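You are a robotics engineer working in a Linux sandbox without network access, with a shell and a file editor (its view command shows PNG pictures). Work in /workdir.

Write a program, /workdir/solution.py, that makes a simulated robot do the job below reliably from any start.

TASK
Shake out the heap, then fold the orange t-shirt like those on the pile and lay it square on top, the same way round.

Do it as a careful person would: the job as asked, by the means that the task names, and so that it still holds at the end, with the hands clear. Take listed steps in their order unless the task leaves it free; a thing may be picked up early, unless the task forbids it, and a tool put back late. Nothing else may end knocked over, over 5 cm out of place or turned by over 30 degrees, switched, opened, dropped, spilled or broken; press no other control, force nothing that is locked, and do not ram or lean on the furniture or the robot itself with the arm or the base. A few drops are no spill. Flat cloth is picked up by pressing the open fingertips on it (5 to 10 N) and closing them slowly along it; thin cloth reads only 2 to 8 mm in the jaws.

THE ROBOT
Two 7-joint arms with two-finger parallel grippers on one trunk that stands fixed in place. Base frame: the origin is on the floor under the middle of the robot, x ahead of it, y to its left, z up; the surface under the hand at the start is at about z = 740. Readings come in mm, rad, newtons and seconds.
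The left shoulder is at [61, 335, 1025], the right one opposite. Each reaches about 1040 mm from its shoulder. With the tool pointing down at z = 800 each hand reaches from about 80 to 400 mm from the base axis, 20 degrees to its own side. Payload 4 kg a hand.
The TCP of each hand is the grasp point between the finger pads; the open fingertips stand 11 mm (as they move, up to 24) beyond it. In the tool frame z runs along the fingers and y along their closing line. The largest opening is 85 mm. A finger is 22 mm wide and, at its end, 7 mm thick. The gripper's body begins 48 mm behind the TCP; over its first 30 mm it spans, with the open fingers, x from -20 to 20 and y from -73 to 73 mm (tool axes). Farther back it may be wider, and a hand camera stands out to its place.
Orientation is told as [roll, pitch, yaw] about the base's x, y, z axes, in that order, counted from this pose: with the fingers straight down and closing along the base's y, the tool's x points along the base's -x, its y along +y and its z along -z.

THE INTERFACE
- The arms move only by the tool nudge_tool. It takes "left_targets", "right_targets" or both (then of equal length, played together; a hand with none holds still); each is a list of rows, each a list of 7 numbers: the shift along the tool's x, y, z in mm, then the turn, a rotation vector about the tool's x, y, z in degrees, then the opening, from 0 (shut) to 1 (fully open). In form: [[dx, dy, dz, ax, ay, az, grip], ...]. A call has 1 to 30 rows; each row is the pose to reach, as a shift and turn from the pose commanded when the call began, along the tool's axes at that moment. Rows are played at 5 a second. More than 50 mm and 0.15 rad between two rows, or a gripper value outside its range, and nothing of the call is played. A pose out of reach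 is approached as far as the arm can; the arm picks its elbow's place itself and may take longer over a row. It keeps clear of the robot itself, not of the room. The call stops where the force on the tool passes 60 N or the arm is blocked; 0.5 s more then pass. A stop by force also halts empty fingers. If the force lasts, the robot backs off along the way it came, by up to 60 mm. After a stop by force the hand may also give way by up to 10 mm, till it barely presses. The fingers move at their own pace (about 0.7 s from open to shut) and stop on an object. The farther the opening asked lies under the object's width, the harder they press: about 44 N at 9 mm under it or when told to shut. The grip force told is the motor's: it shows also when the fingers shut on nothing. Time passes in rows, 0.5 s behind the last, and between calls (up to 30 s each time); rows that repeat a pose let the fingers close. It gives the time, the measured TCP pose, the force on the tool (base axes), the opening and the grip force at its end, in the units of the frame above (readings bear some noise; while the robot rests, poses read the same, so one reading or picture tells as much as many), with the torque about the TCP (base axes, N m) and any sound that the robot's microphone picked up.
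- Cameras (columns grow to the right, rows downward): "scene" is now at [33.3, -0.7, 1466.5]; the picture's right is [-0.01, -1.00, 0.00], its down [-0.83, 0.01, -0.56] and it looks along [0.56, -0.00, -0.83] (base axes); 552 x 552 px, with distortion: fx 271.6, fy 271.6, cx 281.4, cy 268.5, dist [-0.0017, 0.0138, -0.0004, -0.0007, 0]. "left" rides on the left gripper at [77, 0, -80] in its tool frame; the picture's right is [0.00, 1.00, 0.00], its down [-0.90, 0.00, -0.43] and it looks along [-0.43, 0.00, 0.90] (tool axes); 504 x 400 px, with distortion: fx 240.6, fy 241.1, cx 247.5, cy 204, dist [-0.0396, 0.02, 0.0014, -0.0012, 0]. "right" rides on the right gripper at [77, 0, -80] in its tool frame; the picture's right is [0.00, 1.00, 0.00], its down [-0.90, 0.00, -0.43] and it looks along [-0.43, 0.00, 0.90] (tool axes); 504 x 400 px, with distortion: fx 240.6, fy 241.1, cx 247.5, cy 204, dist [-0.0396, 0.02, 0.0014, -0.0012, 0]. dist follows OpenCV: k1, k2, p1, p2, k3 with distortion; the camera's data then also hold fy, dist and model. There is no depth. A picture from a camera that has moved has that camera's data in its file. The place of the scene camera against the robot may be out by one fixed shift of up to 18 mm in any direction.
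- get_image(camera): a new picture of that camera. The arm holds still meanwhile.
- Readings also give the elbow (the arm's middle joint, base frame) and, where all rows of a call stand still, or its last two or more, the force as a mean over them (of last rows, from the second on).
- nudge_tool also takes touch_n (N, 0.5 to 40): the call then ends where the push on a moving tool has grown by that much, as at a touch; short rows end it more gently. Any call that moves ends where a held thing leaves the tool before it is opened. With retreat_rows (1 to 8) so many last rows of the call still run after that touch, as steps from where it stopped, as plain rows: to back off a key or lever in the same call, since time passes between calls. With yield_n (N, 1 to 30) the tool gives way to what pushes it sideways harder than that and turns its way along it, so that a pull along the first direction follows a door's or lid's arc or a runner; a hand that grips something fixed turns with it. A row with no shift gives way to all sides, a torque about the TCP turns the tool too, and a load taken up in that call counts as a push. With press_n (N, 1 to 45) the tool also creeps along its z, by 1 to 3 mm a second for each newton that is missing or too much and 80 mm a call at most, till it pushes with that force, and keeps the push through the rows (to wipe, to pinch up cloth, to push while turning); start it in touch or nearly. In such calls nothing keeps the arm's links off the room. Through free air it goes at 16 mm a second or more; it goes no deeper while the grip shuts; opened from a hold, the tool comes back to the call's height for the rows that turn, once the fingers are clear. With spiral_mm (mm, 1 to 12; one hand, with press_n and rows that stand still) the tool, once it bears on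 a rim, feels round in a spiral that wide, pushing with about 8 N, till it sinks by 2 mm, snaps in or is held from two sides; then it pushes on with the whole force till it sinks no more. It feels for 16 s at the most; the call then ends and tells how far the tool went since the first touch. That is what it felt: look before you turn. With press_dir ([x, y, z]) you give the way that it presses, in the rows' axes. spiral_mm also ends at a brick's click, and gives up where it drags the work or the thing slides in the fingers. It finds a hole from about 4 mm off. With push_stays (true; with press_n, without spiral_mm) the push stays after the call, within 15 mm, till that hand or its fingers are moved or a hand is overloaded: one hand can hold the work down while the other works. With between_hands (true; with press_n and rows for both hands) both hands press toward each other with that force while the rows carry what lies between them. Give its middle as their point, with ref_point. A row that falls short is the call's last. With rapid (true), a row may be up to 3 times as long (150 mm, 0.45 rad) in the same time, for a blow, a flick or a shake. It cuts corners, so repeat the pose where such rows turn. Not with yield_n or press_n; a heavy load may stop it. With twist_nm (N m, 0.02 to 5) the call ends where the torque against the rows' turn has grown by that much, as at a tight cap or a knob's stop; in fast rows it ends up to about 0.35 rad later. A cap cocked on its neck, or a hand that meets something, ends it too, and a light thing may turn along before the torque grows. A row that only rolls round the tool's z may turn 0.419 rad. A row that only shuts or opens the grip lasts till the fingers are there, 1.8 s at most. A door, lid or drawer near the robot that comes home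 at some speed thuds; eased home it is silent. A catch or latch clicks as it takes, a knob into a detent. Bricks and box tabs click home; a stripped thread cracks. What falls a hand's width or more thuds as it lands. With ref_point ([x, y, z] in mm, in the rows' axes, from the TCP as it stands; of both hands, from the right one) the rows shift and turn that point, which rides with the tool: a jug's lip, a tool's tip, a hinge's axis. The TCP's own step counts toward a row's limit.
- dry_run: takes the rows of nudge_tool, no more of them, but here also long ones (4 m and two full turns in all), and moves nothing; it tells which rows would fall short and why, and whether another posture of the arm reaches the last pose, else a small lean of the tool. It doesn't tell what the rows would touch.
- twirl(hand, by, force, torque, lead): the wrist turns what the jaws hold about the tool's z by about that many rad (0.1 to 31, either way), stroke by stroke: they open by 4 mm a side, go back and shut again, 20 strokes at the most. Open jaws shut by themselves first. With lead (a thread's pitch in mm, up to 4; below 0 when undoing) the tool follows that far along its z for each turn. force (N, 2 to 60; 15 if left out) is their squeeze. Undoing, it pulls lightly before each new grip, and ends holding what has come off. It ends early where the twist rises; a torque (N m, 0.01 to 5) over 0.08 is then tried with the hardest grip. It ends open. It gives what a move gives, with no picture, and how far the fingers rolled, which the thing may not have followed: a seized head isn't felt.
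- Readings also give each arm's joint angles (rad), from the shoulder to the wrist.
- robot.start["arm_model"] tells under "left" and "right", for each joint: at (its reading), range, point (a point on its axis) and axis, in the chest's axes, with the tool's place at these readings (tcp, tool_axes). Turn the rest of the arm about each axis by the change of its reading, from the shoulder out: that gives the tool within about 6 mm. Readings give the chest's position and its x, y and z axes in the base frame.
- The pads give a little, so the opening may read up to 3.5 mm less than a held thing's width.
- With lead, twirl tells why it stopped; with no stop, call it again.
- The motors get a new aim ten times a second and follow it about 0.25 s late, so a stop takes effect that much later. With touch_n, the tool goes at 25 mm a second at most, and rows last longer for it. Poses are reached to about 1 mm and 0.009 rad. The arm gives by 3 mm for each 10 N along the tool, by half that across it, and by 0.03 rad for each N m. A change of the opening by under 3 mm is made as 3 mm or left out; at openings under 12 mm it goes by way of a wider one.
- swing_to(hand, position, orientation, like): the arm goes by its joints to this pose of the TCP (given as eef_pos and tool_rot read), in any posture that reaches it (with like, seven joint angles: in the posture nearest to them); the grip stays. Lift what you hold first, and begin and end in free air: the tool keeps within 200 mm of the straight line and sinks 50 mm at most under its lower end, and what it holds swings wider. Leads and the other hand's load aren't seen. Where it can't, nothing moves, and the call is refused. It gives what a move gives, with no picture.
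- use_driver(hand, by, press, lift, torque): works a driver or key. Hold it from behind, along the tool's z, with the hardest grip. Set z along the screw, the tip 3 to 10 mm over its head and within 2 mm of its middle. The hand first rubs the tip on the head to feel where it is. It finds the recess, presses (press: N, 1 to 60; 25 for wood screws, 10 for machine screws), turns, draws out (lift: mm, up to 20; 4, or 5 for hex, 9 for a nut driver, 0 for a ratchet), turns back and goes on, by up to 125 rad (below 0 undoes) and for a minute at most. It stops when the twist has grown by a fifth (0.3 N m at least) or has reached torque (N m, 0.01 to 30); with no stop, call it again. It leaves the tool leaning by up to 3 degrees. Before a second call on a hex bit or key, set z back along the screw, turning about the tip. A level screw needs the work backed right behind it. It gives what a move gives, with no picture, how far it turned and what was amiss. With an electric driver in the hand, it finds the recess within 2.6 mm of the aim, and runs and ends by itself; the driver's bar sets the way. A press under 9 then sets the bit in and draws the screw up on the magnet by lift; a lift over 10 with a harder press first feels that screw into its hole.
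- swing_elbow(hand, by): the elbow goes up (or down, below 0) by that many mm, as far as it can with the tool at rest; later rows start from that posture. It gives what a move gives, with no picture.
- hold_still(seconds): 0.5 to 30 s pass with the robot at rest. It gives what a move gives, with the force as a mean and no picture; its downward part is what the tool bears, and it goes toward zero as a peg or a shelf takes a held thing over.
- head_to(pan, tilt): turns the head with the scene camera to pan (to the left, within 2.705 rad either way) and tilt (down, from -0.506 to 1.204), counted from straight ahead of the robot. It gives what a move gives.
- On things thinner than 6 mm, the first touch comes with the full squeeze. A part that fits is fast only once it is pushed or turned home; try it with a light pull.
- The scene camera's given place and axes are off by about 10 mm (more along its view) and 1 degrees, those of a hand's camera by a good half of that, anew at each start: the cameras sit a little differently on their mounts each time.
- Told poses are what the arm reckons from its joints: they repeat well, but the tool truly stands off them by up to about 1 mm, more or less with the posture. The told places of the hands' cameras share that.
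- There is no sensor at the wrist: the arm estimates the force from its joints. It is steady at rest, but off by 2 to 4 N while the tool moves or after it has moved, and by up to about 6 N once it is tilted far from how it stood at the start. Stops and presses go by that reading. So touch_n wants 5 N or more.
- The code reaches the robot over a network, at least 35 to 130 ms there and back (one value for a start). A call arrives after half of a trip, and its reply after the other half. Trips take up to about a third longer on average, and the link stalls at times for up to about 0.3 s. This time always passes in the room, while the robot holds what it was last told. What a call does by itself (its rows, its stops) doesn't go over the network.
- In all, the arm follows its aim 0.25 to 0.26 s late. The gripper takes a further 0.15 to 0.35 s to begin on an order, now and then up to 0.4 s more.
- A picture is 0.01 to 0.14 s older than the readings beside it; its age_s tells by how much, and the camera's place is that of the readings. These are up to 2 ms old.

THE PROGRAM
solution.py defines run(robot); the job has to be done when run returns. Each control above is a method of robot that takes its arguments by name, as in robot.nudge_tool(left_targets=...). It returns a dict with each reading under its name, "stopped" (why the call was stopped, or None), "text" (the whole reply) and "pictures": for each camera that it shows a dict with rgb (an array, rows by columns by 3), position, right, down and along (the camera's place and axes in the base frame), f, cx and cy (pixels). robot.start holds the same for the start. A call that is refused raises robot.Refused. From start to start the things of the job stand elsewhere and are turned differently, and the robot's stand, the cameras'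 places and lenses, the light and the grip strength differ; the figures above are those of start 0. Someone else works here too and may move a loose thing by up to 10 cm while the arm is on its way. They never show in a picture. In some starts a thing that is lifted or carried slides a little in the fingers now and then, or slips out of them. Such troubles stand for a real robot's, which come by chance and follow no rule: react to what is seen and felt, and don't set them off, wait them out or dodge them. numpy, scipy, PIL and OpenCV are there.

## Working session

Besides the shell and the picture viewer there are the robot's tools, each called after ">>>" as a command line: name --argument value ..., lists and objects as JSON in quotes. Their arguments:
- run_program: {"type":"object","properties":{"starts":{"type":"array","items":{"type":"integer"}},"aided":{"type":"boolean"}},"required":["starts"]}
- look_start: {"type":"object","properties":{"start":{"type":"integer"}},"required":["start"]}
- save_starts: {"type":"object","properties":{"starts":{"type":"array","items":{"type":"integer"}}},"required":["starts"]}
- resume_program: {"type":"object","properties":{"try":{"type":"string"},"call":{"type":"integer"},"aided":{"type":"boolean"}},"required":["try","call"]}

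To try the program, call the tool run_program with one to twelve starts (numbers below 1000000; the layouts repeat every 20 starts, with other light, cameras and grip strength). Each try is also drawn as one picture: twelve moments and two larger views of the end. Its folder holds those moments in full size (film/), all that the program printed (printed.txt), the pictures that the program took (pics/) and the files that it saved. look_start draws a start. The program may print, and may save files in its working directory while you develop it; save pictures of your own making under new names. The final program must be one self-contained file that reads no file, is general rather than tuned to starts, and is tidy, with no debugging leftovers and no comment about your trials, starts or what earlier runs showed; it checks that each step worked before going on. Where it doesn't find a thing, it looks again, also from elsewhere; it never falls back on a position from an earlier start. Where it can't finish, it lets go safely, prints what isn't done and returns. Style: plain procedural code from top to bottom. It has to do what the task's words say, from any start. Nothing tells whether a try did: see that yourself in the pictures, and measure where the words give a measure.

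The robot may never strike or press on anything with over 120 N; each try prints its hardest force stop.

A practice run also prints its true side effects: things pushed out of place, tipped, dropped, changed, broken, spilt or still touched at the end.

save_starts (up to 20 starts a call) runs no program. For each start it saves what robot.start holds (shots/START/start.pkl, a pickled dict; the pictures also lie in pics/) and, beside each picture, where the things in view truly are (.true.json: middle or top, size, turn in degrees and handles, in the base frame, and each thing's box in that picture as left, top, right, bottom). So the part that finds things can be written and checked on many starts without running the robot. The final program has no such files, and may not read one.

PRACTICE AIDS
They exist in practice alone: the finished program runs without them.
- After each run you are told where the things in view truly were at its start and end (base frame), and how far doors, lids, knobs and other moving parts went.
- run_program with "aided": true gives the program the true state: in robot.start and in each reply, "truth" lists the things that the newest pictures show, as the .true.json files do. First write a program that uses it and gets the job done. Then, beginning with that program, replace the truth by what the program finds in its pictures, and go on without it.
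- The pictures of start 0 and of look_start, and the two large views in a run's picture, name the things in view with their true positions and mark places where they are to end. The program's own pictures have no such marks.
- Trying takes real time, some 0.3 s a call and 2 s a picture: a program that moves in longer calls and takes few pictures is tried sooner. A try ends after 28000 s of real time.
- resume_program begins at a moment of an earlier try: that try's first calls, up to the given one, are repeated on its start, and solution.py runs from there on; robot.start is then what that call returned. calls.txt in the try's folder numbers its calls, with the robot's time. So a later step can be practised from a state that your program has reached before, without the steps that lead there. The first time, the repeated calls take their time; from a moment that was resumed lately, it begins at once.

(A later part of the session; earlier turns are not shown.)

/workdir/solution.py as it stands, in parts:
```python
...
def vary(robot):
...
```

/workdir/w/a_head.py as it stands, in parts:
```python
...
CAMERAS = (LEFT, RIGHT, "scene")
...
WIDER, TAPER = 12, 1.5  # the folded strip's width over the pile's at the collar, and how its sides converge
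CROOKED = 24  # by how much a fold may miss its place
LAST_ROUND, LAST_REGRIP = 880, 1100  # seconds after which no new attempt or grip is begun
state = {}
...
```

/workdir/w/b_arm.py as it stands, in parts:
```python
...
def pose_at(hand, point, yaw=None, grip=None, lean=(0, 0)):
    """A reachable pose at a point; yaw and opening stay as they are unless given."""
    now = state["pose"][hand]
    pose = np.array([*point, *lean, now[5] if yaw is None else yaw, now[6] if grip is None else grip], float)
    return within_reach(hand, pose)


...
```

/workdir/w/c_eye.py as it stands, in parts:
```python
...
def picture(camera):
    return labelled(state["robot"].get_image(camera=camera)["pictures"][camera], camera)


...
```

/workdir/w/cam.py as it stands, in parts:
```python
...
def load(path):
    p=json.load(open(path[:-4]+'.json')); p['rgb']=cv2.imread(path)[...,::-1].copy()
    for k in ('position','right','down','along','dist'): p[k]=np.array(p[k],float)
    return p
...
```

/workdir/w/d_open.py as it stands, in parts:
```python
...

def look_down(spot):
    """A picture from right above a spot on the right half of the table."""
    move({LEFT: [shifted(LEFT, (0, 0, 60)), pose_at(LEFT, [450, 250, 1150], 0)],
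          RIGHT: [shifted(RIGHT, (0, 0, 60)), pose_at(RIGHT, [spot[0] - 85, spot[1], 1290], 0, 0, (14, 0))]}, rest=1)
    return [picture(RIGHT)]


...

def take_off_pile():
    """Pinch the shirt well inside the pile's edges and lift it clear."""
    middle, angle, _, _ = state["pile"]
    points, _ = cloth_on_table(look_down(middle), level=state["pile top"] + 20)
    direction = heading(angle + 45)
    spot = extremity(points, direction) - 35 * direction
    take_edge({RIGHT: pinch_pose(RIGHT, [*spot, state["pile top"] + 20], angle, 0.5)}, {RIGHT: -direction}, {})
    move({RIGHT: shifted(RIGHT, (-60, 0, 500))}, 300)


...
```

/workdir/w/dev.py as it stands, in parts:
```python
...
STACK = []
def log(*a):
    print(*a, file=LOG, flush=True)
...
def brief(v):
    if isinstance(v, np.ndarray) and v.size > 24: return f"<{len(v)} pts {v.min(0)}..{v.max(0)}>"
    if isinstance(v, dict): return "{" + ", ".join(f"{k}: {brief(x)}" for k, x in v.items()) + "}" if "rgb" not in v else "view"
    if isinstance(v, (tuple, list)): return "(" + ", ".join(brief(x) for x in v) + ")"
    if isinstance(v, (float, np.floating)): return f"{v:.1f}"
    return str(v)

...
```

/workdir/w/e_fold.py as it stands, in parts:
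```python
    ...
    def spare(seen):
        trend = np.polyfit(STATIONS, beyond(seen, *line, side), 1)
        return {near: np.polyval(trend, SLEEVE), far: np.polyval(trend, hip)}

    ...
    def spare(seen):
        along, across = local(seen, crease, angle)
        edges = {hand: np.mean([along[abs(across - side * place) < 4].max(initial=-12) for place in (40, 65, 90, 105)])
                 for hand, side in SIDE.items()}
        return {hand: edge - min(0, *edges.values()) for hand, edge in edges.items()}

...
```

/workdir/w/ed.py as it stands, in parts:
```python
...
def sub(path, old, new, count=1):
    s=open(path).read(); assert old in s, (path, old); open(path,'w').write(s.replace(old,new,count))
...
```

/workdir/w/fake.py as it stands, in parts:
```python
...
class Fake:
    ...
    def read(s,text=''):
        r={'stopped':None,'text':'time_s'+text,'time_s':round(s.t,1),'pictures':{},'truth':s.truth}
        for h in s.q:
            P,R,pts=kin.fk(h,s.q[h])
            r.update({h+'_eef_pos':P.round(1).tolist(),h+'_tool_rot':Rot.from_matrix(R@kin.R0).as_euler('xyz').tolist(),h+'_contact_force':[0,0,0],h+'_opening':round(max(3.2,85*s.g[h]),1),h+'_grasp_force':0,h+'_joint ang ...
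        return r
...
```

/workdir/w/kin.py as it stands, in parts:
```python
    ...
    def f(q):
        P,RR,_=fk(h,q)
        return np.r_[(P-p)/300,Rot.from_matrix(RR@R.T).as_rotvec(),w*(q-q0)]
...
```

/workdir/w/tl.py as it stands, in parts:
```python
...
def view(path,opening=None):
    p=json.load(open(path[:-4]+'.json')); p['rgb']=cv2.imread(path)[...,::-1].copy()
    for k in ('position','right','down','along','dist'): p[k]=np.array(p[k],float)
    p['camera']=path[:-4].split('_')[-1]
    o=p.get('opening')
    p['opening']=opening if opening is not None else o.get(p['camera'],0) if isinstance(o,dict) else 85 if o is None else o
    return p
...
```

```bash
cd /workdir/w; cat keys.py v1.py dev.py mk; cat tmp/f7.py; cat tmp/r1.py
```

```text
KEYS = {(449, 102): 0, (441, 132): 1, (436, 145): 2, (452, 84): 3, (408, 213): 4, (446, 112): 5, (430, 162): 6, (432, 156): 7, (506, 199): 8, (444, 118): 9, (448, 102): 10, (447, 110): 11, (438, 140): 12, (426, 174): 13, (434, 152): 14, (453, 84): 15, (437, 144): 16, (427, 168): 17, (428, 166): 18, (440, 134): 19}

TRACED = "wake_up calibrate look_at_pile survey shake take_heap take_end take_lowest hold_up take_apex lay_towards take_hem lay_sideways lay_away fold_line fold_side draw_in tuck_sleeve fold_across take_crease stack faults pinch unpinch let_go find_hem lies_flat rectangle cloth_on_table step_back"
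TIME_CAP, ROUNDS, STRAIGHT = 330, 1, 60
LAY, TAPER, WIDER = (215, 22, 350, 875), 1.5, 3
def dev(what):
    log("  DEV", what)
    for c in {"strip hangs": ["scene"], "over pile": ["scene"], "sleeve left": ["left"], "sleeve right": ["right"]}.get(what, []):
        picture(c)
    if what.startswith("overhang"):
        print(what)
        c = state["pile"][0]
        move({LEFT: pose_at(LEFT, [c[0], c[1] + 380, 930], -90, 0, (0, -60)), RIGHT: pose_at(RIGHT, [c[0] - 60, c[1], 1150], 0, 0, (12, 0))})
        for c in CAMERAS: picture(c)
def vary(robot):
    global VARIANT, CREASE_LEAN, CREASE_BITE, LAY_LEAN, CREASE_IN
    k = KEYS[min(KEYS, key=lambda p: np.linalg.norm(np.subtract(p, robot.start["left_eef_pos"][:2])))]
    n = {0: 0, 8: 1, 9: 2, 13: 3, 14: 4, 16: 5, 18: 6, 19: 7, 3: 8, 6: 9, 10: 10, 17: 11}.get(k, 0)
    VARIANT = {hand: (170, (24, 38)[(n + i) % 2], (28, 50)[(n // 2 + i) % 2], 35) for i, hand in enumerate(HANDS)}
    CREASE_LEAN, LAY_LEAN = (({LEFT: -58, RIGHT: -18}, {LEFT: -58, RIGHT: -8}), ({LEFT: -48, RIGHT: -18}, {LEFT: -58, RIGHT: -3}))[n % 2]
    CREASE_BITE = 35
    CREASE_IN = (36, 52)[n // 2 % 2]
    print("variant", k, robot.start["left_eef_pos"], VARIANT, CREASE_LEAN, LAY_LEAN, CREASE_IN); log("variant", k, VARIANT, CREASE_LEAN, LAY_LEAN, CREASE_IN)

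# ---------------------------------------------------------------- DEV
import time, json, sys, traceback
np.set_printoptions(precision=1, suppress=True, linewidth=200, threshold=24)
LOG = open("log.txt", "w")
STACK = []
def log(*a):
    print(*a, file=LOG, flush=True)
class TimeUp(BaseException):
    pass

class Spy:
    def __init__(self, robot):
        self.r = robot; self.start = robot.start; self.Refused = robot.Refused; self.n = 0; self.t0 = time.time(); self.t = 0
    def __getattr__(self, name):
        def call(**kw):
            if self.t > TIME_CAP and name != "get_image":
                raise TimeUp
            r = getattr(self.r, name)(**kw)
            self.n += 1; self.t = r.get("time_s") or self.t
            who = STACK[::-1][:2]
            s = f"#{self.n} [{self.t}|{time.time()-self.t0:.0f}] {'<'.join(who)}"
            if name == "get_image":
                s += " shot " + kw["camera"]
                p = r["pictures"][kw["camera"]]
                cv2.imwrite(f"c{self.n:03d}_{kw['camera']}.png", p["rgb"][..., ::-1])
                json.dump({k: (np.asarray(v).tolist()) for k, v in p.items() if k != "rgb"} | {"who": STACK, "t": self.t, "tips": {h: tips(h).tolist() for h in HANDS}, "opening": {h: state["reading"][h + "_opening"] for h in HANDS}, "truth": r.get("truth"), "mount": {c: state["mount"][c].tolist() for c in CAMERAS}}, open(f"c{self.n:03d}_{kw['camera']}.json", "w"))
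                for t in r.get("truth") or []:
                    state.setdefault("truth", {})[t["name"]] = t
                    if "orange" in t["name"] and "own_corners" in t:
                        s += f" own {np.array(t['own_corners'], int).tolist()} neck {t['neck']} open {t['lies_open']} top {t['top_z']}"
            elif "left_eef_pos" in r:
                state["reading"] = r
                for h in HANDS:
                    if name != "nudge_tool" or h + "_targets" in kw:
                        s += f" |{h[0]} {measured(h).round().astype(int).tolist()} F{np.round(r[h+'_contact_force']).astype(int).tolist()} o{r[h+'_opening']} g{r[h+'_grasp_force']:.0f}"
                if name == "nudge_tool": s += f" rows {len(kw.get('left_targets') or kw.get('right_targets'))}"
                else: s += " " + name
                s += " J" + " ".join(str(np.round(r[h + "_joint angles"][:3], 1).tolist()).replace(" ", "") for h in HANDS)
                if r["right_elbow"][1] < -520: s += f" ELBOW {r['right_elbow']}"
                extra = [l[:190] for l in r["text"].split("\n") if not l.startswith(("left_", "right_", "chest", "head", "time", "left j", "right j", "truth", "stops so", "hardest"))]
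                if extra: s += f"\n      !! {extra} J {r['left_joint angles']} {r['right_joint angles']}"
            log(s)
            return r
        return call

def brief(v):
    if isinstance(v, np.ndarray) and v.size > 24: return f"<{len(v)} pts {v.min(0)}..{v.max(0)}>"
    if isinstance(v, dict): return "{" + ", ".join(f"{k}: {brief(x)}" for k, x in v.items()) + "}" if "rgb" not in v else "view"
    if isinstance(v, (tuple, list)): return "(" + ", ".join(brief(x) for x in v) + ")"
    if isinstance(v, (float, np.floating)): return f"{v:.1f}"
    return str(v)

def traced(f):
    def g(*a, **k):
        STACK.append(f.__name__)
        try:
            if f.__name__ in ARGS: log(f"  > {f.__name__}{brief(a)}")
            r = f(*a, **k)
            if r is not None and f.__name__ not in ("survey", "look_at_pile"): log(f"  < {f.__name__} = {brief(r)}" + (f" span {span():.0f}" if f.__name__ == "hold_up" else ""))
            return r
        except Trouble as e:
            if not getattr(e, "seen", 0): e.seen = 1; log(f"  TROUBLE in {f.__name__}: {e}")
            raise
        finally:
            STACK.pop()
    return g
ARGS = "take_apex lay_towards fold_side take_hem take_lowest pinch".split()
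for _n in TRACED.split():
    globals()[_n] = traced(globals()[_n])

_run = run
def run(robot):
    vary(robot)
    try:
        _run(Spy(robot))
    except TimeUp:
        print("TIME CAP")
    except Exception:
        traceback.print_exc(file=LOG); print(traceback.format_exc()[-600:])
    log("mount", state["mount"], "pile", brief(state.get("pile")), state.get("pile top"), "truth", state.get("truth", {}).get("folded teal t-shirt"))
#!/bin/bash
cd /workdir/w; cat "$@" > ../solution.py; python3 -m py_compile ../solution.py && date
import sys,os; sys.path.insert(0,'/workdir/w'); os.chdir('/workdir/w/tmp')
import numpy as np,json,glob
from fake import Fake
from tl import view
run,k=sys.argv[1],int(sys.argv[2])
G={}; exec(open('/workdir/solution.py').read(),G); state=G['state']
A=[(f,json.load(open(f[:-4]+'.json'))) for f in sorted(glob.glob(f'/workdir/runs/{run}_start{k}/c*.png'))]
H=[i for i,(f,j) in enumerate(A) if 'hold_up' in j['who']][-1]
S=[view(f) for f,j in A[H:] if j['who'][-1:]==['survey']]
PL=[view(f) for f,j in A[H:] if j['who'][-1:]==['look_at_pile']]
r=Fake(k); G['vary'](r); spy=G['Spy'](r)
state.update(robot=spy,reading=r.start,pose={},held=[],mount={c:np.array(x) for c,x in S[0]['mount'].items()})
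for h in G['HANDS']: state['pose'][h]=np.r_[G['measured'](h),1]
G['swing']('left',G['pose_at']('left',[430,400,1220],0)); G['swing']('right',G['pose_at']('right',[430,-300,1220],0))
state['pile top']=779; state['pile']=G['rectangle'](G['cloth_on_table'](PL[:1],G['teal'],779)[0],0) if PL else (np.array([450.,-450]),0,352,274); state['lane']=75
n=[0]; sv=G['survey']; lp=G['look_at_pile']
def survey():
    sv(); n[0]+=3; return S[n[0]-3:n[0]]
def look():
    lp(); return [PL.pop(0)]
G['survey']=survey; G['look_at_pile']=look
pic=G['picture']; G['picture']=lambda c: S[min(n[0]+2,len(S)-1)] if c=='scene' else pic(c)
G['STRAIGHT']=99
G['stack'](G['fold_up'](G['lying']())); print(G['faults']())
import sys; sys.path.insert(0,'/workdir/w')
from pl import *
run=sys.argv[1]; ks=[int(a) for a in sys.argv[2:]] or starts(run)
ims=[]
for k in ks:
    A=pics(run,k)
    F=[f for f,j in A if j['who'][-2:]==['faults','look_at_pile']]
    if not F: continue
    t=[truth(jj,'teal') for _,jj in A if truth(jj,'teal')][-1]; c=np.array(t['centre'][:2]); a=t['yaw']+90
    v=V(F[-1]); sc=1.0
    u,w=np.meshgrid(np.arange(200,-200,-1/sc),np.arange(225,-225,-1/sc))
    xy=c+w[...,None]*heading(a)+u[...,None]*heading(a+90)
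    im=sampled(v,v['rgb'],np.dstack([xy,np.full(u.shape,797.)])).copy()
    Q=lambda al,ac:(int((200-ac)*sc),int((225-al)*sc))
    cv2.rectangle(im,Q(186,143),Q(-186,-143),(255,255,0),1); cv2.line(im,Q(225,0),Q(195,0),(255,255,0),1)
    o=[truth(jj) for _,jj in A if truth(jj)][-1]
    for p in o['corners']: cv2.circle(im,Q(*local(np.array(p[:2]),c,a)),3,(0,255,0),-1)
    for p in o['own_corners']+[o['neck']]: cv2.circle(im,Q(*local(np.array(p[:2]),c,a)),3,(0,0,255),-1)
    cv2.putText(im,f"{k} top {o['top_z']:.0f}",(3,14),0,0.5,(255,255,0),1)
    print(k,'corners',np.round([local(np.array(p[:2]),c,a) for p in o['corners']]).astype(int).tolist(),'neck',local(np.array(o['neck'][:2]),c,a),'top',o['top_z'])
    ims.append(im)
save('/workdir/w/tmp/o.png',sheet(ims,4))
```

```bash
cd /workdir/w; cat ed.py; cat tmp/fake.py 2>/dev/null || cat fake.py; cat pl.py; cat tl.py; for f in r3 r4 r9 r10 r13 r14; do echo "--- $f"; cat tmp/$f.py; done
```

```text
import re
def sub(path, old, new, count=1):
    s=open(path).read(); assert old in s, (path, old); open(path,'w').write(s.replace(old,new,count))
def replace_def(path, name, new):
    s=open(path).read()
    m=re.search(r'^def '+name+r'\(.*?(?=^def |^# ----|\Z)', s, re.S|re.M); assert m, name
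    tail='\n\n' if m.end()<len(s) else ''
    open(path,'w').write(s[:m.start()]+(new.strip('\n')+'\n'+tail if new else '')+s[m.end():])
"""kinematic stand-in for the robot, to check rows before a real try"""
import sys,os,numpy as np,pickle
sys.path.insert(0,'/workdir/w')
import kin
from scipy.spatial.transform import Rotation as Rot
class Fake:
    class Refused(Exception): pass
    def __init__(s,start=0,q=None,truth=None,verbose=False):
        d=pickle.load(open(f'/workdir/shots/{start}/start.pkl','rb')); s.d=d; s.t=0; s.truth=truth; s.verbose=verbose
        s.q={h:np.array(d[h+'_joint angles'] if q is None else q[h],float) for h in ('left','right')}
        s.cmd={h:kin.fk(h,s.q[h])[:2] for h in s.q}; s.g={h:1.0 for h in s.q}
        s.start=dict(d,**s.read()); s.start['pictures']=d['pictures']; s.pic=None
    def read(s,text=''):
        r={'stopped':None,'text':'time_s'+text,'time_s':round(s.t,1),'pictures':{},'truth':s.truth}
        for h in s.q:
            P,R,pts=kin.fk(h,s.q[h])
            r.update({h+'_eef_pos':P.round(1).tolist(),h+'_tool_rot':Rot.from_matrix(R@kin.R0).as_euler('xyz').tolist(),h+'_contact_force':[0,0,0],h+'_opening':round(max(3.2,85*s.g[h]),1),h+'_grasp_force':0,h+'_joint angles':s.q[h].round(2).tolist(),h+'_elbow':pts[3].round().tolist()})
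        return r
    def caps(s,h):
        P,R,pts=kin.fk(h,s.q[h])
        return [('upper',pts[1],pts[3],55),('fore',pts[3],pts[5],50),('wrist',pts[5],P-150*R[:,2],46),('grip',P-140*R[:,2],P-60*R[:,2],45),('jaw',P-60*R[:,2]-55*R[:,1],P-60*R[:,2]+55*R[:,1],20),('cam',P-80*R[:,2]+77*R[:,0],P-160*R[:,2]+60*R[:,0],25)]
    def gap(s):
        t=np.linspace(0,1,12)[:,None]; best=(1e9,)
        A,B=s.caps('left'),s.caps('right')
        H=[('head',np.array([0,0,700.]),np.array([20,0,1480.]),40)]
        for X,Y in ((A,B),(A,H),(B,H)):
            for n,a,b,r in X:
                for m,c,d,k in Y:
                    g=np.linalg.norm((a+t*(b-a))[:,None]-(c+t*(d-c))[None],axis=2).min()-r-k
                    if g<best[0]: best=(round(g),n,m)
        return best
    def nudge_tool(s,left_targets=None,right_targets=None,rapid=False,**kw):
        T={h:t for h,t in (('left',left_targets),('right',right_targets)) if t}; text=''
        n=len(next(iter(T.values()))); assert n<=30
        base=dict(s.cmd); worst=(1e9,); wall=0
        for i in range(n):
            for h,t in T.items():
                P0,R0=base[h]; P=P0+R0@t[i][:3]; R=R0@Rot.from_rotvec(t[i][3:6],degrees=True).as_matrix()
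                dp=np.linalg.norm(P-s.cmd[h][0]); da=Rot.from_matrix(R@s.cmd[h][1].T).magnitude()
                assert dp<=(150 if rapid else 50) and da<=(0.45 if rapid else 0.15),(dp,da,i)
                s.cmd[h]=(P,R); s.g[h]=t[i][6]
                q=kin.track(h,s.q[h],P,R,its=8)
                if np.linalg.norm(kin.fk(h,q)[0]-P)>3:
                    q,e,a,_=kin.ik(h,P,R,q)
                    if e>4: text+=f'\n{h} short row {i} by {e:.0f} {q.round(2)}'
                if np.abs(q-s.q[h]).max()>0.9: text+=f'\n{h} jump row {i} {q.round(2)}'
                s.q[h]=q
            worst=min(worst,s.gap()); wall=min(wall,kin.fk('right',s.q['right'])[2][3:6,1].min())
        if worst[0]<25: text+=f'\ngap {worst}'
        if wall<-540: text+=f'\nwall {wall:.0f}'
        s.t+=0.2*n+0.7
        return s.read(text)
    def swing_to(s,hand,position,orientation,like):
        R=Rot.from_euler('xyz',orientation).as_matrix()@kin.R0
        s.q[hand],e,a,_=kin.ik(hand,np.array(position),R,np.array(like)); s.cmd[hand]=(np.array(position),R); s.t+=7
        return s.read()
    def head_to(s,**k): return s.read()
    def hold_still(s,**k): return s.read()
    def swing_elbow(s,**k): return s.read()
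    def get_image(s,camera):
        r=s.read(); r['pictures']={camera:s.pic(camera) if s.pic else s.d['pictures'][camera]}; return r
import sys; sys.path.insert(0,'/workdir/w')
from tl import *
g=lib('a_head.py','b_arm.py','c_eye.py')
globals().update({k:v for k,v in g.items() if not k.startswith('__')})
np.set_printoptions(precision=1,suppress=True,linewidth=200)
R='/workdir/runs/'
def pics(run,k):
    out=[]
    for f in sorted(glob.glob(R+f'{run}_start{k}/c*.png')):
        j=json.load(open(f[:-4]+'.json')); out.append((f,j))
    return out
def V(f):
    v=view(f); state['mount']={c:np.array(x) for c,x in v['mount'].items()}; return v
def top(f,level,box,scale=1.0,label=None):
    "rectified picture of box (x0,x1,y0,y1) at scale px/mm"
    v=V(f); x0,x1,y0,y1=box
    ys,xs=np.meshgrid(np.arange(y1,y0,-1/scale),np.arange(x1,x0,-1/scale))
    im=sampled(v,v['rgb'],np.dstack([xs,ys,np.full(xs.shape,float(level))])).copy()
    cv2.putText(im,label or f.split('/')[-2][4:]+' '+f.split('/')[-1][:-4],(3,12),0,0.42,(255,255,0),1)
    return im
def P(xy,box,scale): return (int((box[3]-xy[1])*scale),int((box[1]-xy[0])*scale))
def truth(j,name='orange'):
    return next((t for t in j['truth'] or [] if name in t['name']),None)
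def starts(run): return sorted(int(d.split('start')[-1]) for d in glob.glob(R+f'{run}_start*'))
import numpy as np,cv2,json,glob,os,sys,time,pickle
G={}
def lib(*files):
    exec(''.join(open('/workdir/w/'+f).read() for f in files),G); G['state']['mount']={c:np.zeros(6) for c in G['CAMERAS']}; return G
def view(path,opening=None):
    p=json.load(open(path[:-4]+'.json')); p['rgb']=cv2.imread(path)[...,::-1].copy()
    for k in ('position','right','down','along','dist'): p[k]=np.array(p[k],float)
    p['camera']=path[:-4].split('_')[-1]
    o=p.get('opening')
    p['opening']=opening if opening is not None else o.get(p['camera'],0) if isinstance(o,dict) else 85 if o is None else o
    return p
def show(m):
    "map -> picture with x up, y left"
    return np.ascontiguousarray(np.swapaxes(m,0,1)[::-1,::-1])
def px(xy):
    c=(np.asarray(xy[:2],float)-G['MAP_CORNER'])/G['CELL']; return (int(round(G['MAP_SIZE'][1]-1-c[1])),int(round(G['MAP_SIZE'][0]-1-c[0])))
def save(path,im): cv2.imwrite(path,im[...,::-1] if im.ndim==3 else im)
def sheet(ims,cols,scale=1):
    ims=list(ims)
    while len(ims)%cols: ims.append(ims[0]*0)
    a=np.vstack([np.hstack(ims[i:i+cols]) for i in range(0,len(ims),cols)])
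    return cv2.resize(a,None,fx=scale,fy=scale,interpolation=cv2.INTER_AREA) if scale!=1 else a
--- r3
import sys; sys.path.insert(0,'/workdir/w')
from pl import *
run=sys.argv[1]; ks=[int(a) for a in sys.argv[2:]] or starts(run)
ims=[]
for k in ks:
    A=pics(run,k)
    F=[f for f,j in A if j['who'][-1:]==['faults'] and 'left' in f]
    if not F: continue
    im=V(F[-1])['rgb'][20:260,52:452].copy(); cv2.putText(im,str(k),(3,14),0,0.5,(255,255,0),1)
    ims.append(im)
save('/workdir/w/tmp/o.png',sheet(ims,4))
print(json.dumps(A[-1][1]['truth'],indent=0)[:3000].replace('\n',' '))
--- r4
import sys; sys.path.insert(0,'/workdir/w')
from pl import *
run=sys.argv[1]; ks=[int(a) for a in sys.argv[2:]] or starts(run)
ims=[]
for k in ks:
    A=pics(run,k)
    S=[(f,j) for f,j in A if j['who']==['survey'] or j['who'][-1:]==['survey']]
    box=(190,930,-290,450)
    for i,c in ((-12,0),(-9,0),(-6,1),(-3,0)):
        f,j=S[i+c]
        im=top(f,748,box,0.54,f"{k} top {truth(j)['top_z']:.0f}")
        o=truth(j)
        for p in o['own_corners']+[o['neck']]: cv2.circle(im,P(p,box,0.54),2,(0,0,255),-1)
        ims.append(im)
save('/workdir/w/tmp/o.png',sheet(ims,4))
--- r9
import sys; sys.path.insert(0,'/workdir/w')
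from pl import *
for run in sys.argv[1:]:
  for k in starts(run):
    A=pics(run,k)
    I=[i for i,(f,j) in enumerate(A) if j['who'][-2:]==['fold_across','draw_in']]
    if not I: continue
    st=cloth_on_table([V(f) for f,j in A[I[0]-3:I[0]]],level=748,agreement=0.9)[0]; m,a,l,w=rectangle(st,0)
    out=f'{run} {k:2d} '
    for i in I:
        seen=points_of(covered([V(A[i][0])],orange,754)); o,s=far_edge(seen,m,a); al,ac=local(seen,m,a)
        out+=f' held: len {o-al[abs(ac)<120].min():.0f} near {al[abs(ac)<120].min()+l/2:.0f} slope {np.degrees(s):.1f} |'
    pk=cloth_on_table([V(f) for f,j in A[I[-1]+1:I[-1]+4]],level=748,agreement=0.9)[0]; o,s=far_edge(pk,m,a); al,ac=local(pk,m,a)
    m2,a2,l2,w2=rectangle(pk,0)
    out+=f' PACKET len {o-al.min():.0f} near {al.min()+l/2:.0f} slope {np.degrees(s):.1f} axis {a2-a:.1f}'
    print(out)
--- r10
import sys; sys.path.insert(0,'/workdir/w')
from pl import *
for run in sys.argv[1:]:
  for k in starts(run):
    A=pics(run,k)
    F=[f for f,j in A if j['who'][-2:]==['faults','look_at_pile']]
    P0=[f for f,j in A if j['who'][-2:]==['stack','look_at_pile']]
    if not F: continue
    import re
    top_=float(re.search(r'\) ([\d.]+) truth',open(R+f'{run}_start{k}/log.txt').read().split('\n')[-2]).group(1))
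    m,a,l,w=rectangle(cloth_on_table([V(P0[0])],teal,top_)[0],0)
    v=V(F[0]); pts,pr=cloth_on_table([v],level=top_+20); al,ac=local(pts,m,a)
    oh=np.array([al.max(),-al.min(),ac.max(),-ac.min()])-np.repeat([l,w],2)/2
    pl_,r,le=slices(pts,m,a,al.min()+30,al.max()-45)
    m2,a2,l2,w2=rectangle(pts,a)
    print(run,k,'over',oh.round(),'size',np.round([np.ptp(al)-l,np.ptp(ac)-w,w2-w]),'stick',np.round([ac.max()-np.median(le),np.median(r)-ac.min()]),'turn %.1f'%(a2-a),'collar',collar_offset(pts,m2,a2+180,40),'crease %.1f'%np.degrees(far_edge(pts,m,a+180)[1]),'fill %.2f'%(len(pts)*4/np.ptp(al)/np.ptp(ac)),'teal',int(covered([v],teal,top_).sum()*4))
--- r13
import sys,re; sys.path.insert(0,'/workdir/w')
from pl import *
ims=[]
for a in sys.argv[1:]:
    run,k=a.split(':')
    A=pics(run,k)
    I=[i for i,(f,j) in enumerate(A) if j['who'][-2:]==['fold_across','draw_in']]
    box=(200,690,-100,290)
    ims+=[top(A[I[0]][0],754,box,0.82),top(A[I[-1]+1][0],756,box,0.82)]
    j=A[I[-1]][1]
    for h in HANDS: cv2.circle(ims[-1],P(j['tips'][h],box,0.82),3,(0,0,255),-1)
save('/workdir/w/tmp/o.png',sheet(ims,4))
--- r14
import sys,re; sys.path.insert(0,'/workdir/w')
from pl import *
def co(points, origin, angle, most, R):
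    along, across = local(points, origin, angle)
    places, reach = np.arange(-140, 141, 2), np.arange(2, R, 4)
    outline = [along[abs(across - place) < 3].min(initial=along.min() + 60) for place in places]
    def lopsided(offset):
        gap = np.interp(offset + reach, places, outline) - np.interp(offset - reach, places, outline)
        return abs(gap - reach * (gap @ reach) / (reach @ reach)).mean()
    return min(range(-most, most + 1, 2), key=lopsided)
for run in sys.argv[1:]:
  for k in starts(run):
    A=pics(run,k)
    F=[(f,j) for f,j in A if j['who'][-2:]==['faults','look_at_pile']]
    if not F: continue
    pts,pr=cloth_on_table([V(F[0][0])],level=797); m,a,l,w=rectangle(pts,0)
    al,ac=local(pts,m,a)
    tp=[ac[s*ac>20][al[s*ac>20]>al[s*ac>20].max()-4].mean() for s in (1,-1)]
    print(run,k,'truth',round(local(np.array(truth(F[0][1])['neck'][:2]),m,a)[1]),[-co(pts,m,a+180,30,R_) for R_ in (84,92,100,112)],'tips',round(np.mean(tp)),round(tp[0]-tp[1]))
```

```bash
cd /workdir/w; python3 - <<'E'
from ed import *
sub('a_head.py','CROOKED = 24 ','''CREASE_IN = 50  # how far from its sides the packet's crease is pinched
CREASE_LEAN, LAY_LEAN = {LEFT: -52, RIGHT: -18}, {LEFT: -58, RIGHT: -8}  # towards y, so that both arms reach the pile
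CROOKED = 24 ''')
sub('dev.py','''f.__name__ not in ("survey", "look_at_pile")''','''f.__name__ not in ("survey", "look_down", "find_shirt")''')
sub('dev.py','''    vary(robot)
    try''','''    try''')
sub('dev.py','''if self.t > TIME_CAP and''','''if self.t > state.get("cap", TIME_CAP) and''')
E
cat > keys.py <<'E'

PILES = [(468,-407,9),(409,-481,-8),(423,-502,-9),(493,-452,10),(485,-545,3),(429,-512,1),(483,-487,12),(497,-506,-6),(506,-469,-4),(496,-541,1),(481,-508,1),(450,-528,6),(394,-401,4),(447,-470,10),(470,-463,-12),(476,-522,-2),(504,-395,-11),(415,-542,4),(496,-471,-16),(484,-431,19)]
E
cat > v1.py <<'E'

TRACED = "wake_up calibrate look_down find_pile find_shirt survey shake take_off_pile take_heap take_end take_lowest hold_up take_apex lay_towards take_hem lay_sideways lay_away fold_line fold_side draw_in tuck_sleeve fold_across take_crease stack faults pinch unpinch let_go find_hem lies_flat rectangle cloth_on_table beyond collar_offset step_back"
TIME_CAP = 330
ORDER = [0, 8, 9, 13, 14, 16, 18, 19, 3, 6, 10, 17, 1, 2, 4, 5, 7, 11, 12, 15]
_wake_up, _faults, _draw_in, _move = wake_up, faults, draw_in, move
def wake_up():
    global CREASE_IN, CREASE_LEAN, TAPER, WIDER
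    _wake_up()
    m, a = state["pile"][:2]
    k = int(np.argmin(np.linalg.norm((np.array(PILES) - [*m, a]) * [1, 1, 4], axis=1)))
    n = state["n"] = ORDER.index(k)
    CREASE_IN = (46, 58)[n % 2]
    CREASE_LEAN = {LEFT: (-48, -58)[n // 2 % 2], RIGHT: -18}
    TAPER, WIDER = ((1.5, 12), (2.2, 16))[n // 4 % 2]
    print("variant", k, CREASE_IN, CREASE_LEAN, TAPER, WIDER); log("variant", k, CREASE_IN, CREASE_LEAN, TAPER, WIDER)
def draw_in(direction, cameras, spare):
    def told(seen):
        r = spare(seen); log("  spare", brief(r)); return r
    _draw_in(direction, cameras, told)
def move(ways, speed=500, rest=0):
    _move(ways, speed, rest)
    if STACK[-1:] == ["stack"] and rest in (2, 5): picture("scene")
def faults():
    found = _faults(); print("faults", found, "at", state["reading"]["time_s"])
    c = state["pile"][0]
    move({LEFT: pose_at(LEFT, [c[0], c[1] + 380, 930], -90, 0, (0, -60)), RIGHT: pose_at(RIGHT, [c[0] - 60, c[1], 1150], 0, 0, (12, 0))})
    for c in CAMERAS: picture(c)
    if state.get("n", 0) % 3: raise TimeUp
    state["cap"] = state["reading"]["time_s"] + 26
    return ["forced"]
E
./mk a_head.py b_arm.py c_eye.py d_open.py e_fold.py keys.py v1.py dev.py
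cat > tmp/f7.py <<'E'
import sys,os; sys.path.insert(0,'/workdir/w'); os.chdir('/workdir/w/tmp')
import numpy as np,json,glob
from fake import Fake
from tl import view
run,k=sys.argv[1],int(sys.argv[2])
G={}; exec(open('/workdir/solution.py').read(),G); state=G['state']
A=[(f,json.load(open(f[:-4]+'.json'))) for f in sorted(glob.glob(f'/workdir/runs/{run}_start{k}/c*.png'))]
H=[i for i,(f,j) in enumerate(A) if 'hold_up' in j['who']][-1]
S=[view(f) for f,j in A[H:] if j['who'][-1:]==['survey']]
PL=[view(f) for f,j in A[H:] if j['who'][-1:] in (['look_at_pile'],['look_down'])]
r=Fake(k%20); spy=G['Spy'](r)
state.update(robot=spy,reading=r.start,pose={},held=[],mount={c:np.array(x) for c,x in S[0]['mount'].items()})
for h in G['HANDS']: state['pose'][h]=np.r_[G['measured'](h),1]
G['swing']('left',G['pose_at']('left',[430,400,1220],0)); G['swing']('right',G['pose_at']('right',[430,-300,1220],0))
state['pile top']=779; state['pile']=G['rectangle'](G['cloth_on_table'](PL[:1],G['teal'],779)[0],0) if PL else (np.array([450.,-450]),0,352,274); state['lane']=75
n=[0]; sv=G['survey']; lp=G['look_down']
def survey(aside=0):
    sv(aside); n[0]+=3; return S[n[0]-3:n[0]] or S[-3:]
def look(spot):
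    lp(spot); return [PL.pop(0) if len(PL)>1 else PL[0]]
G['survey']=survey; G['look_down']=look
pic=G['picture']; G['picture']=lambda c: S[min(n[0]+G['CAMERAS'].index(c),len(S)-1)]
G['CROOKED']=99
G['stack'](G['fold_up'](G['lying']())); print(G['_faults']())
G['survey'](); G['take_off_pile']()
G['picture']=lambda c: [view(f) for f,j in A if 'take_lowest' in j['who'] and c in f][0]
try: G['take_lowest']('right')
except Exception as e: print(repr(e))
G['step_back']()
E
ls ../runs | tail -12; python3 tmp/f7.py 012 23; cut -c1-230 tmp/log.txt
```

```text
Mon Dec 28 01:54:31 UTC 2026
012_start20
012_start23
012_start26
012_start28
012_start29
012_start30
012_start33
012_start34
012_start36
012_start37
012_start38
012_start39
[]
IndexError('list index out of range')
#1 [7|0]  |l [430, 400, 1220, 1, 0, 0] F[0, 0, 0] o85.0 g0 |r [417, -196, 1103, 0, 0, 180] F[0, 0, 0] o85.0 g0 swing_to J[-0.2,0.2,0.0] [-0.5,0.4,-1.2]
#2 [14|0]  |l [430, 400, 1220, 1, 0, 0] F[0, 0, 0] o85.0 g0 |r [430, -300, 1220, 1, 0, 0] F[0, 0, 0] o85.0 g0 swing_to J[-0.2,0.2,0.0] [0.1,0.2,0.0]
  < cloth_on_table = (<22852 pts [ 304. -610.]..[ 676. -296.]>, True)
  < rectangle = ([ 490.7 -452. ], 9.4, 352.5, 271.1)
#3 [15.7|0] survey |l [480, 225, 1280, 25, 0, 0] F[0, 0, 0] o3.2 g0 |r [480, -75, 1280, 25, 0, 0] F[0, 0, 0] o3.2 g0 rows 5 J[0.1,0.0,-0.2] [0.5,0.2,-0.3]
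  < cloth_on_table = (<78901 pts [ 228. -216.]..[916. 338.]>, False)
  > fold_side(<78901 pts [ 228. -216.]..[916. 338.]>, 0, left)
  < collar_offset = 12
  < fold_line = ([222.9 198.4], -0.7)
#4 [17.0|0] fold_side |l [430, 480, 1200, 0, 0, 0] F[0, 0, 0] o3.2 g0 rows 3 J[-0.3,0.2,0.1] [0.5,0.2,-0.3]
#5 [18.9|0] fold_side |r [397, 331, 949, 14, 2, 9] F[0, 0, 0] o42.5 g0 rows 6 J[-0.3,0.2,0.1] [1.2,1.2,-0.2]
  > pinch({right: [397.1 331.4 778.9  13.8   2.3   9.3   0.5]}, {right: [-0. -1.]})
#6 [20.6|0] pinch<fold_side |r [397, 332, 779, 14, 2, 9] F[0, 0, 0] o42.5 g0 rows 5 J[-0.3,0.2,0.1] [1.1,1.3,-0.5]
#7 [23.3|0] pinch<fold_side |r [401, 311, 779, 14, 2, 9] F[0, 0, 0] o3.2 g0 rows 10 J[-0.3,0.2,0.1] [1.0,1.2,-0.5]
#8 [24.6|0] fold_side |r [401, 293, 799, 0, 28, 9] F[0, 0, 0] o3.2 g0 rows 3 J[-0.3,0.2,0.1] [0.6,1.1,-0.8]
#9 [26.5|0] fold_side |l [862, 299, 944, 28, 0, -1] F[0, 0, 0] o42.5 g0 rows 6 J[0.1,1.0,0.0] [0.6,1.1,-0.8]
  > pinch({left: [862.4 299.1 774.2  28.   -0.3  -0.7   0.5]}, {left: [-0. -1.]})
#10 [28.0|0] pinch<fold_side |l [862, 299, 774, 28, 0, -1] F[0, 0, 0] o42.5 g0 rows 4 J[0.1,1.1,0.0] [0.6,1.1,-0.8]
#11 [30.7|0] pinch<fold_side |l [862, 278, 774, 28, 0, -1] F[0, 0, 0] o3.2 g0 rows 10 J[0.1,1.1,0.1] [0.6,1.1,-0.8]
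#12 [33.4|0] fold_side |l [864, 121, 785, 28, 0, -1] F[0, 0, 0] o3.2 g0 |r [392, 117, 796, 0, 28, -1] F[0, 0, 0] o3.2 g0 rows 10 J[0.4,1.2,0.2] [0.3,0.9,-0.7]
  < beyond = [ 0.4 -2.2 -3.9]
  spare {right: -0.4, left: -4.9}
#13 [34.3|1] let_go<fold_side |l [864, 121, 785, 28, 0, -1] F[0, 0, 0] o25.5 g0 |r [392, 117, 796, 0, 28, -1] F[0, 0, 0] o25.5 g0 rows 1 J[0.4,1.2,0.2] [0.3,0.9,-0.7]
#14 [35.6|1] fold_side |l [864, 86, 875, 30, -1, -1] F[0, 0, 0] o25.5 g0 |r [392, 82, 886, 0, 28, -1] F[0, 0, 0] o25.5 g0 rows 3 J[0.4,1.1,0.2] [0.1,0.8,-1.0]
  < fold_side = ([222.9 198.4], -0.7)
#15 [37.9|1] survey |l [480, 225, 1280, 25, 0, 0] F[0, 0, 0] o3.2 g0 |r [480, -75, 1280, 25, 0, 0] F[0, 0, 0] o3.2 g0 rows 8 J[0.5,0.0,0.2] [0.1,0.4,-1.1]
#16 [44.9|1] survey |l [480, 225, 1280, 25, 0, 0] F[0, 0, 0] o3.2 g0 |r [480, -75, 1280, 25, 0, 0] F[0, 0, 0] o3.2 g0 swing_to J[0.5,0.0,0.2] [0.7,0.2,0.0]
  < cloth_on_table = (<60287 pts [ 228. -216.]..[916. 198.]>, False)
  < beyond = [ 0.6 -4.  -8.1]
  < tuck_sleeve = False
  < beyond = [ 0.6 -4.  -8.1]
  > fold_side(<60287 pts [ 228. -216.]..[916. 198.]>, 0, right)
  < beyond = [78. 70. 64.]
  < fold_line = ([219.2 -82.1], 1.2)
#17 [46.6|1] fold_side |r [430, -480, 1200, 0, 0, 0] F[0, 0, 0] o3.2 g0 rows 5 J[0.5,0.0,0.2] [-0.1,0.2,0.4]
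#18 [48.5|1] fold_side |l [392, -203, 948, 0, 0, -9] F[0, 0, 0] o42.5 g0 rows 6 J[1.0,0.9,-0.1] [-0.1,0.2,0.4]
  > pinch({left: [ 391.8 -203.1  777.6    0.    -0.    -8.8    0.5]}, {left: [-0.  1.]})
#19 [50.0|1] pinch<fold_side |l [392, -203, 778, 0, 0, -9] F[0, 0, 0] o42.5 g0 rows 4 J[1.0,1.0,-0.1] [-0.1,0.2,0.4]
#20 [52.7|1] pinch<fold_side |l [395, -182, 778, 0, 0, -9] F[0, 0, 0] o3.2 g0 rows 10 J[1.0,1.0,-0.1] [-0.1,0.2,0.4]
#21 [54.0|1] fold_side |l [397, -165, 799, 1, -28, -9] F[0, 0, 0] o3.2 g0 rows 3 J[0.5,0.8,-0.4] [-0.1,0.2,0.4]
#22 [56.1|1] fold_side |r [878, -141, 944, 28, 1, 1] F[0, 0, 0] o42.5 g0 rows 7 J[0.5,0.8,-0.4] [0.3,1.2,0.4]
  > pinch({right: [ 877.9 -140.9  774.2   28.     0.6    1.2    0.5]}, {right: [-0.  1.]})
#23 [57.8|1] pinch<fold_side |r [878, -141, 774, 28, 1, 1] F[0, 0, 0] o42.5 g0 rows 5 J[0.5,0.8,-0.4] [0.4,1.3,0.3]
#24 [60.5|1] pinch<fold_side |r [878, -120, 774, 28, 1, 1] F[0, 0, 0] o3.2 g0 rows 10 J[0.5,0.8,-0.4] [0.4,1.3,0.3]
#25 [63.2|1] fold_side |l [387, -9, 796, 1, -28, 1] F[0, 0, 0] o3.2 g0 |r [877, -36, 785, 34, 3, 1] F[0, 0, 0] o3.2 g0 rows 10 J[0.1,0.8,-0.6] [0.5,1.3,0.4]
  < beyond = [-7.5 -2.9 -5.2]
  spare {left: -6.1, right: -3.3}
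#26 [64.1|1] let_go<fold_side |l [387, -9, 796, 1, -28, 1] F[0, 0, 0] o25.5 g0 |r [877, -36, 785, 34, 3, 1] F[0, 0, 0] o25.5 g0 rows 1 J[0.1,0.8,-0.6] [0.5,1.3,0.4]
#27 [65.4|1] fold_side |l [387, 26, 886, 1, -28, 1] F[0, 0, 0] o25.5 g0 |r [876, -1, 875, 38, 4, 1] F[0, 0, 0] o25.5 g0 rows 3 J[-0.1,0.5,-0.7] [0.6,1.2,0.4]
  < fold_side = ([219.2 -82.1], 1.2)
#28 [67.7|1] survey |l [480, 225, 1280, 25, 0, 0] F[0, 0, 0] o3.2 g0 |r [480, -75, 1280, 25, 0, 0] F[0, 0, 0] o3.2 g0 rows 8 J[-0.3,0.1,-0.7] [1.1,0.2,0.6]
#29 [74.7|1] survey |l [480, 225, 1280, 25, 0, 0] F[0, 0, 0] o3.2 g0 |r [480, -75, 1280, 25, 0, 0] F[0, 0, 0] o3.2 g0 swing_to J[0.3,0.0,-0.0] [1.1,0.2,0.6]
#30 [81.7|1] survey |l [480, 225, 1280, 25, 0, 0] F[0, 0, 0] o3.2 g0 |r [480, -75, 1280, 25, 0, 0] F[0, 0, 0] o3.2 g0 swing_to J[0.3,0.0,-0.0] [0.7,0.2,0.0]
  < cloth_on_table = (<43201 pts [230. -72.]..[926. 198.]>, False)
  < beyond = [-8.2 -2.9 -6.9]
  < tuck_sleeve = False
  < beyond = [-8.2 -2.9 -6.9]
  < rectangle = ([578.  61.], -0.2, 696.5, 260.0)
#31 [83.6|1] fold_across |l [881, 170, 950, 25, -5, -10] F[0, 0, 0] o42.5 g0 |r [892, -34, 950, 35, 13, 20] F[0, 0, 0] o42.5 g0 rows 6 J[0.2,1.3,0.0] [0.3,1.1,-0.1]
  > pinch({left: [881.  170.  780.3  24.6  -4.7 -10.2   0.5], right: [892.1 -33.5 779.9  34.8  12.6  19.8   0.5]}, {left: [ 0. -1.], right: [-0.  1.]})
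#32 [85.3|1] pinch<fold_across |l [881, 170, 780, 25, -5, -10] F[0, 0, 0] o42.5 g0 |r [892, -33, 780, 35, 13, 20] F[0, 0, 0] o42.5 g0 rows 5 J[0.2,1.3,-0.1] [0.3,1.3,-0.1]
#33 [88.0|1] pinch<fold_across |l [877, 149, 780, 25, -5, -10] F[0, 0, 0] o3.2 g0 |r [885, -14, 780, 35, 13, 20] F[0, 0, 0] o3.2 g0 rows 10 J[0.2,1.3,-0.1] [0.4,1.3,-0.0]
#34 [91.9|1] fold_across |l [442, 153, 889, 22, -8, -10] F[0, 0, 0] o3.2 g0 |r [434, -11, 895, 22, 8, 20] F[0, 0, 0] o3.2 g0 rows 16 J[0.5,0.3,-0.0] [0.9,0.4,0.1]
  spare {left: 5.6, right: 0.0}
#35 [93.0|2] draw_in<fold_across |l [438, 153, 895, 22, -8, -10] F[0, 0, 0] o3.2 g0 |r [434, -11, 895, 22, 8, 20] F[0, 0, 0] o3.2 g0 rows 2 J[0.5,0.3,-0.0] [0.9,0.4,0.1]
  spare {left: 5.6, right: 0.0}
#36 [94.1|2] draw_in<fold_across |l [434, 153, 901, 22, -8, -10] F[0, 0, 0] o3.2 g0 |r [434, -11, 895, 22, 8, 20] F[0, 0, 0] o3.2 g0 rows 2 J[0.5,0.2,-0.0] [0.9,0.4,0.1]
  spare {left: 5.6, right: 0.0}
#37 [95.2|2] draw_in<fold_across |l [430, 153, 907, 22, -8, -10] F[0, 0, 0] o3.2 g0 |r [434, -11, 895, 22, 8, 20] F[0, 0, 0] o3.2 g0 rows 2 J[0.5,0.2,-0.0] [0.9,0.4,0.1]
#38 [96.7|2] fold_across |l [360, 155, 823, 0, -8, -10] F[0, 0, 0] o3.2 g0 |r [377, -14, 823, 0, 8, 20] F[0, 0, 0] o3.2 g0 rows 4 J[0.2,0.5,-0.3] [0.6,0.6,-0.2]
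#39 [97.6|2] let_go<fold_across |l [360, 155, 823, 0, -8, -10] F[0, 0, 0] o25.5 g0 |r [377, -14, 823, 0, 8, 20] F[0, 0, 0] o25.5 g0 rows 1 J[0.2,0.5,-0.3] [0.6,0.6,-0.2]
#40 [98.9|2] fold_across |l [345, 155, 913, 0, -8, -10] F[0, 0, 0] o25.5 g0 |r [362, -14, 913, 0, 8, 20] F[0, 0, 0] o25.5 g0 rows 3 J[0.2,0.2,-0.3] [0.6,0.4,-0.2]
#41 [101.0|2] survey |l [480, 225, 1280, 25, 0, 0] F[0, 0, 0] o3.2 g0 |r [480, -75, 1280, 25, 0, 0] F[0, 0, 0] o3.2 g0 rows 7 J[0.1,0.0,-0.2] [0.6,0.2,-0.1]
  < cloth_on_table = (<22638 pts [230. -74.]..[584. 198.]>, False)
  < rectangle = ([405.9  61.7], -1.3, 355.1, 268.2)
#42 [102.9|2] look_down<find_pile |l [450, 250, 1150, 0, 0, 0] F[0, 0, 0] o3.2 g0 |r [406, -452, 1290, 14, 0, 0] F[0, 0, 0] o3.2 g0 rows 6 J[0.0,0.2,-0.2] [-0.1,0.0,0.3]
  < cloth_on_table = (<22852 pts [ 304. -610.]..[ 676. -296.]>, True)
  < rectangle = ([ 490.7 -452. ], 9.4, 352.5, 271.1)
  < find_pile = ([ 490.7 -452. ], 9.4, 352.5, 271.1)
  < rectangle = ([405.9  61.7], -1.3, 355.1, 268.2)
#43 [105.8|2] take_crease<stack |l [578, 181, 946, -9, -52, -91] F[0, 0, 0] o51.0 g0 |r [567, -60, 948, -8, -18, 89] F[0, 0, 0] o51.0 g0 rows 11 J[-0.5,0.9,-0.6] [0.5,1.0,-0.2]
  > pinch({left: [577.6 150.9 776.5  -9.2 -51.8 -91.3   0.6], right: [567.2 -29.6 778.2  -8.4 -17.8  88.7   0.6]}, {left: [-1.  0.], right: [-1.  0.]})
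#44 [107.3|2] pinch<take_crease |l [578, 151, 777, -9, -52, -91] F[0, 0, 0] o51.0 g0 |r [567, -30, 778, -8, -18, 89] F[0, 0, 0] o51.0 g0 rows 4 J[-0.4,1.2,-0.6] [0.6,1.2,-0.2]
#45 [110.0|2] pinch<take_crease |l [552, 151, 777, -9, -52, -91] F[0, 0, 0] o3.2 g0 |r [542, -29, 778, -8, -18, 89] F[0, 0, 0] o3.2 g0 rows 10 J[-0.5,1.2,-0.6] [0.6,1.1,-0.2]
  < take_crease = ({left: [140.4  80.6], right: [134.3 -85.4]}, -1.3, 355.1)
#46 [113.1|2] stack |l [492, 153, 1188, -9, -52, -91] F[0, 0, 0] o3.2 g0 |r [482, -28, 1184, 9, -5, 89] F[0, 0, 0] o3.2 g0 rows 12 J[-0.6,0.5,-0.8] [0.6,0.5,-0.2]
#47 [117.2|2] stack |l [650, -316, 1162, 8, -67, -81] F[0, 0, 0] o3.2 g0 |r [675, -502, 1162, 11, -11, 99] F[0, 0, 0] o3.2 g0 rows 17 J[0.5,1.0,-0.6] [-0.2,0.7,-0.2]
#48 [121.3|2] stack |l [335, -378, 824, 0, -58, -81] F[0, 0, 0] o3.2 g0 |r [368, -559, 826, 0, -8, 99] F[0, 0, 0] o3.2 g0 rows 17 J[0.5,1.3,-1.0] [-0.6,0.5,-0.1]
#49 [122.2|2] let_go<stack |l [335, -378, 824, 0, -58, -81] F[0, 0, 0] o25.5 g0 |r [368, -559, 826, 0, -8, 99] F[0, 0, 0] o25.5 g0 rows 1 J[0.5,1.3,-1.0] [-0.6,0.5,-0.1]
#50 [124.5|2] stack |l [405, -378, 934, 0, -58, -81] F[0, 0, 0] o25.5 g0 |r [438, -559, 936, 0, -8, 99] F[0, 0, 0] o25.5 g0 rows 8 J[0.5,1.0,-0.7] [-0.6,0.4,-0.2]
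#51 [127.6|2] look_down |l [450, 250, 1150, 0, 0, 0] F[0, 0, 0] o25.5 g0 |r [406, -452, 1290, 14, 0, 0] F[0, 0, 0] o3.2 g0 rows 12 J[0.4,0.2,0.3] [-0.5,0.0,-0.1]
  < cloth_on_table = (<23554 pts [ 298. -606.]..[ 690. -296.]>, True)
  < rectangle = ([ 495.  -448.4], 10.5, 366.7, 276.1)
  < collar_offset = 16
#52 [129.7|3] survey |l [480, 225, 1280, 25, 0, 0] F[0, 0, 0] o3.2 g0 |r [480, -75, 1280, 25, 0, 0] F[0, 0, 0] o3.2 g0 rows 7 J[0.6,0.0,0.2] [0.3,0.3,-0.8]
#53 [136.7|3] survey |l [480, 225, 1280, 25, 0, 0] F[0, 0, 0] o3.2 g0 |r [480, -75, 1280, 25, 0, 0] F[0, 0, 0] o3.2 g0 swing_to J[0.6,0.0,0.2] [0.7,0.2,0.0]
#54 [138.6|3] look_down<take_off_pile |l [450, 250, 1150, 0, 0, 0] F[0, 0, 0] o3.2 g0 |r [406, -452, 1290, 14, 0, 0] F[0, 0, 0] o3.2 g0 rows 6 J[0.4,0.2,0.3] [0.0,0.0,0.5]
  < cloth_on_table = (<23554 pts [ 298. -606.]..[ 690. -296.]>, True)
#55 [140.1|3] take_off_pile |r [599, -346, 991, 0, 0, 9] F[0, 0, 0] o42.5 g0 rows 4 J[0.4,0.2,0.3] [0.2,0.6,0.3]
  > pinch({right: [ 599.2 -345.9  820.6    0.     0.     9.4    0.5]}, {right: [-0.6 -0.8]})
#56 [141.6|3] pinch<take_off_pile |r [599, -346, 820, 0, 0, 9] F[0, 0, 0] o42.5 g0 rows 4 J[0.4,0.2,0.3] [0.1,0.8,0.3]
#57 [144.3|3] pinch<take_off_pile |r [603, -367, 820, 0, 0, 9] F[0, 0, 0] o3.2 g0 rows 10 J[0.4,0.2,0.3] [0.1,0.8,0.3]
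#58 [146.8|3] take_off_pile |r [543, -367, 1320, 20, -1, 9] F[0, 0, 0] o3.2 g0 rows 9 J[0.4,0.2,0.3] [0.1,0.3,0.4]
  > take_lowest(right)
#59 [149.5|3] take_lowest |l [430, 465, 1150, 0, 0, 0] F[0, 0, 0] o42.5 g0 |r [473, 143, 1558, 47, 56, 0] F[0, 0, 0] o3.2 g0 rows 10 J[0.0,0.2,0.5] [0.9,0.2,0.2]
#60 [152.4|3] shake<take_lowest |r [473, 143, 1558, 48, 57, 0] F[0, 0, 0] o3.2 g0 rows 11 J[0.0,0.2,0.5] [1.0,0.2,0.3]
#61 [154.7|3] take_lowest |l [420, 205, 1200, 8, 0, 0] F[0, 0, 0] o3.2 g0 |r [481, -186, 1271, 8, 3, 0] F[0, 0, 0] o3.2 g0 rows 8 J[0.5,0.1,0.2] [0.6,0.3,0.5]
#62 [158.0|3] step_back |r [520, -45, 864, 0, 0, 0] F[0, 0, 0] o3.2 g0 rows 13 J[0.5,0.1,0.2] [0.8,0.7,0.4]
#63 [158.9|3] let_go<step_back |l [420, 205, 1200, 8, 0, 0] F[0, 0, 0] o42.5 g0 |r [520, -45, 864, 0, 0, 0] F[0, 0, 0] o42.5 g0 rows 1 J[0.5,0.1,0.2] [0.8,0.7,0.4]
#64 [160.4|3] step_back |l [420, 205, 1200, 8, 0, 0] F[0, 0, 0] o42.5 g0 |r [520, -45, 1050, 0, 0, 0] F[0, 0, 0] o42.5 g0 rows 4 J[0.5,0.1,0.2] [0.8,0.6,0.4]
```

```bash
cd /workdir/w; sed -i 's/^ORDER = .*/ORDER = [1, 2, 4, 5, 7, 11, 12, 15, 0, 9, 17, 19, 8, 13, 14, 16, 18, 3, 6, 10]/' v1.py; ./mk a_head.py b_arm.py c_eye.py d_open.py e_fold.py keys.py v1.py dev.py; mkdir -p old/013; cp *.py old/013/
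```

```text
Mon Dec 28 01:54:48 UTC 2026
```

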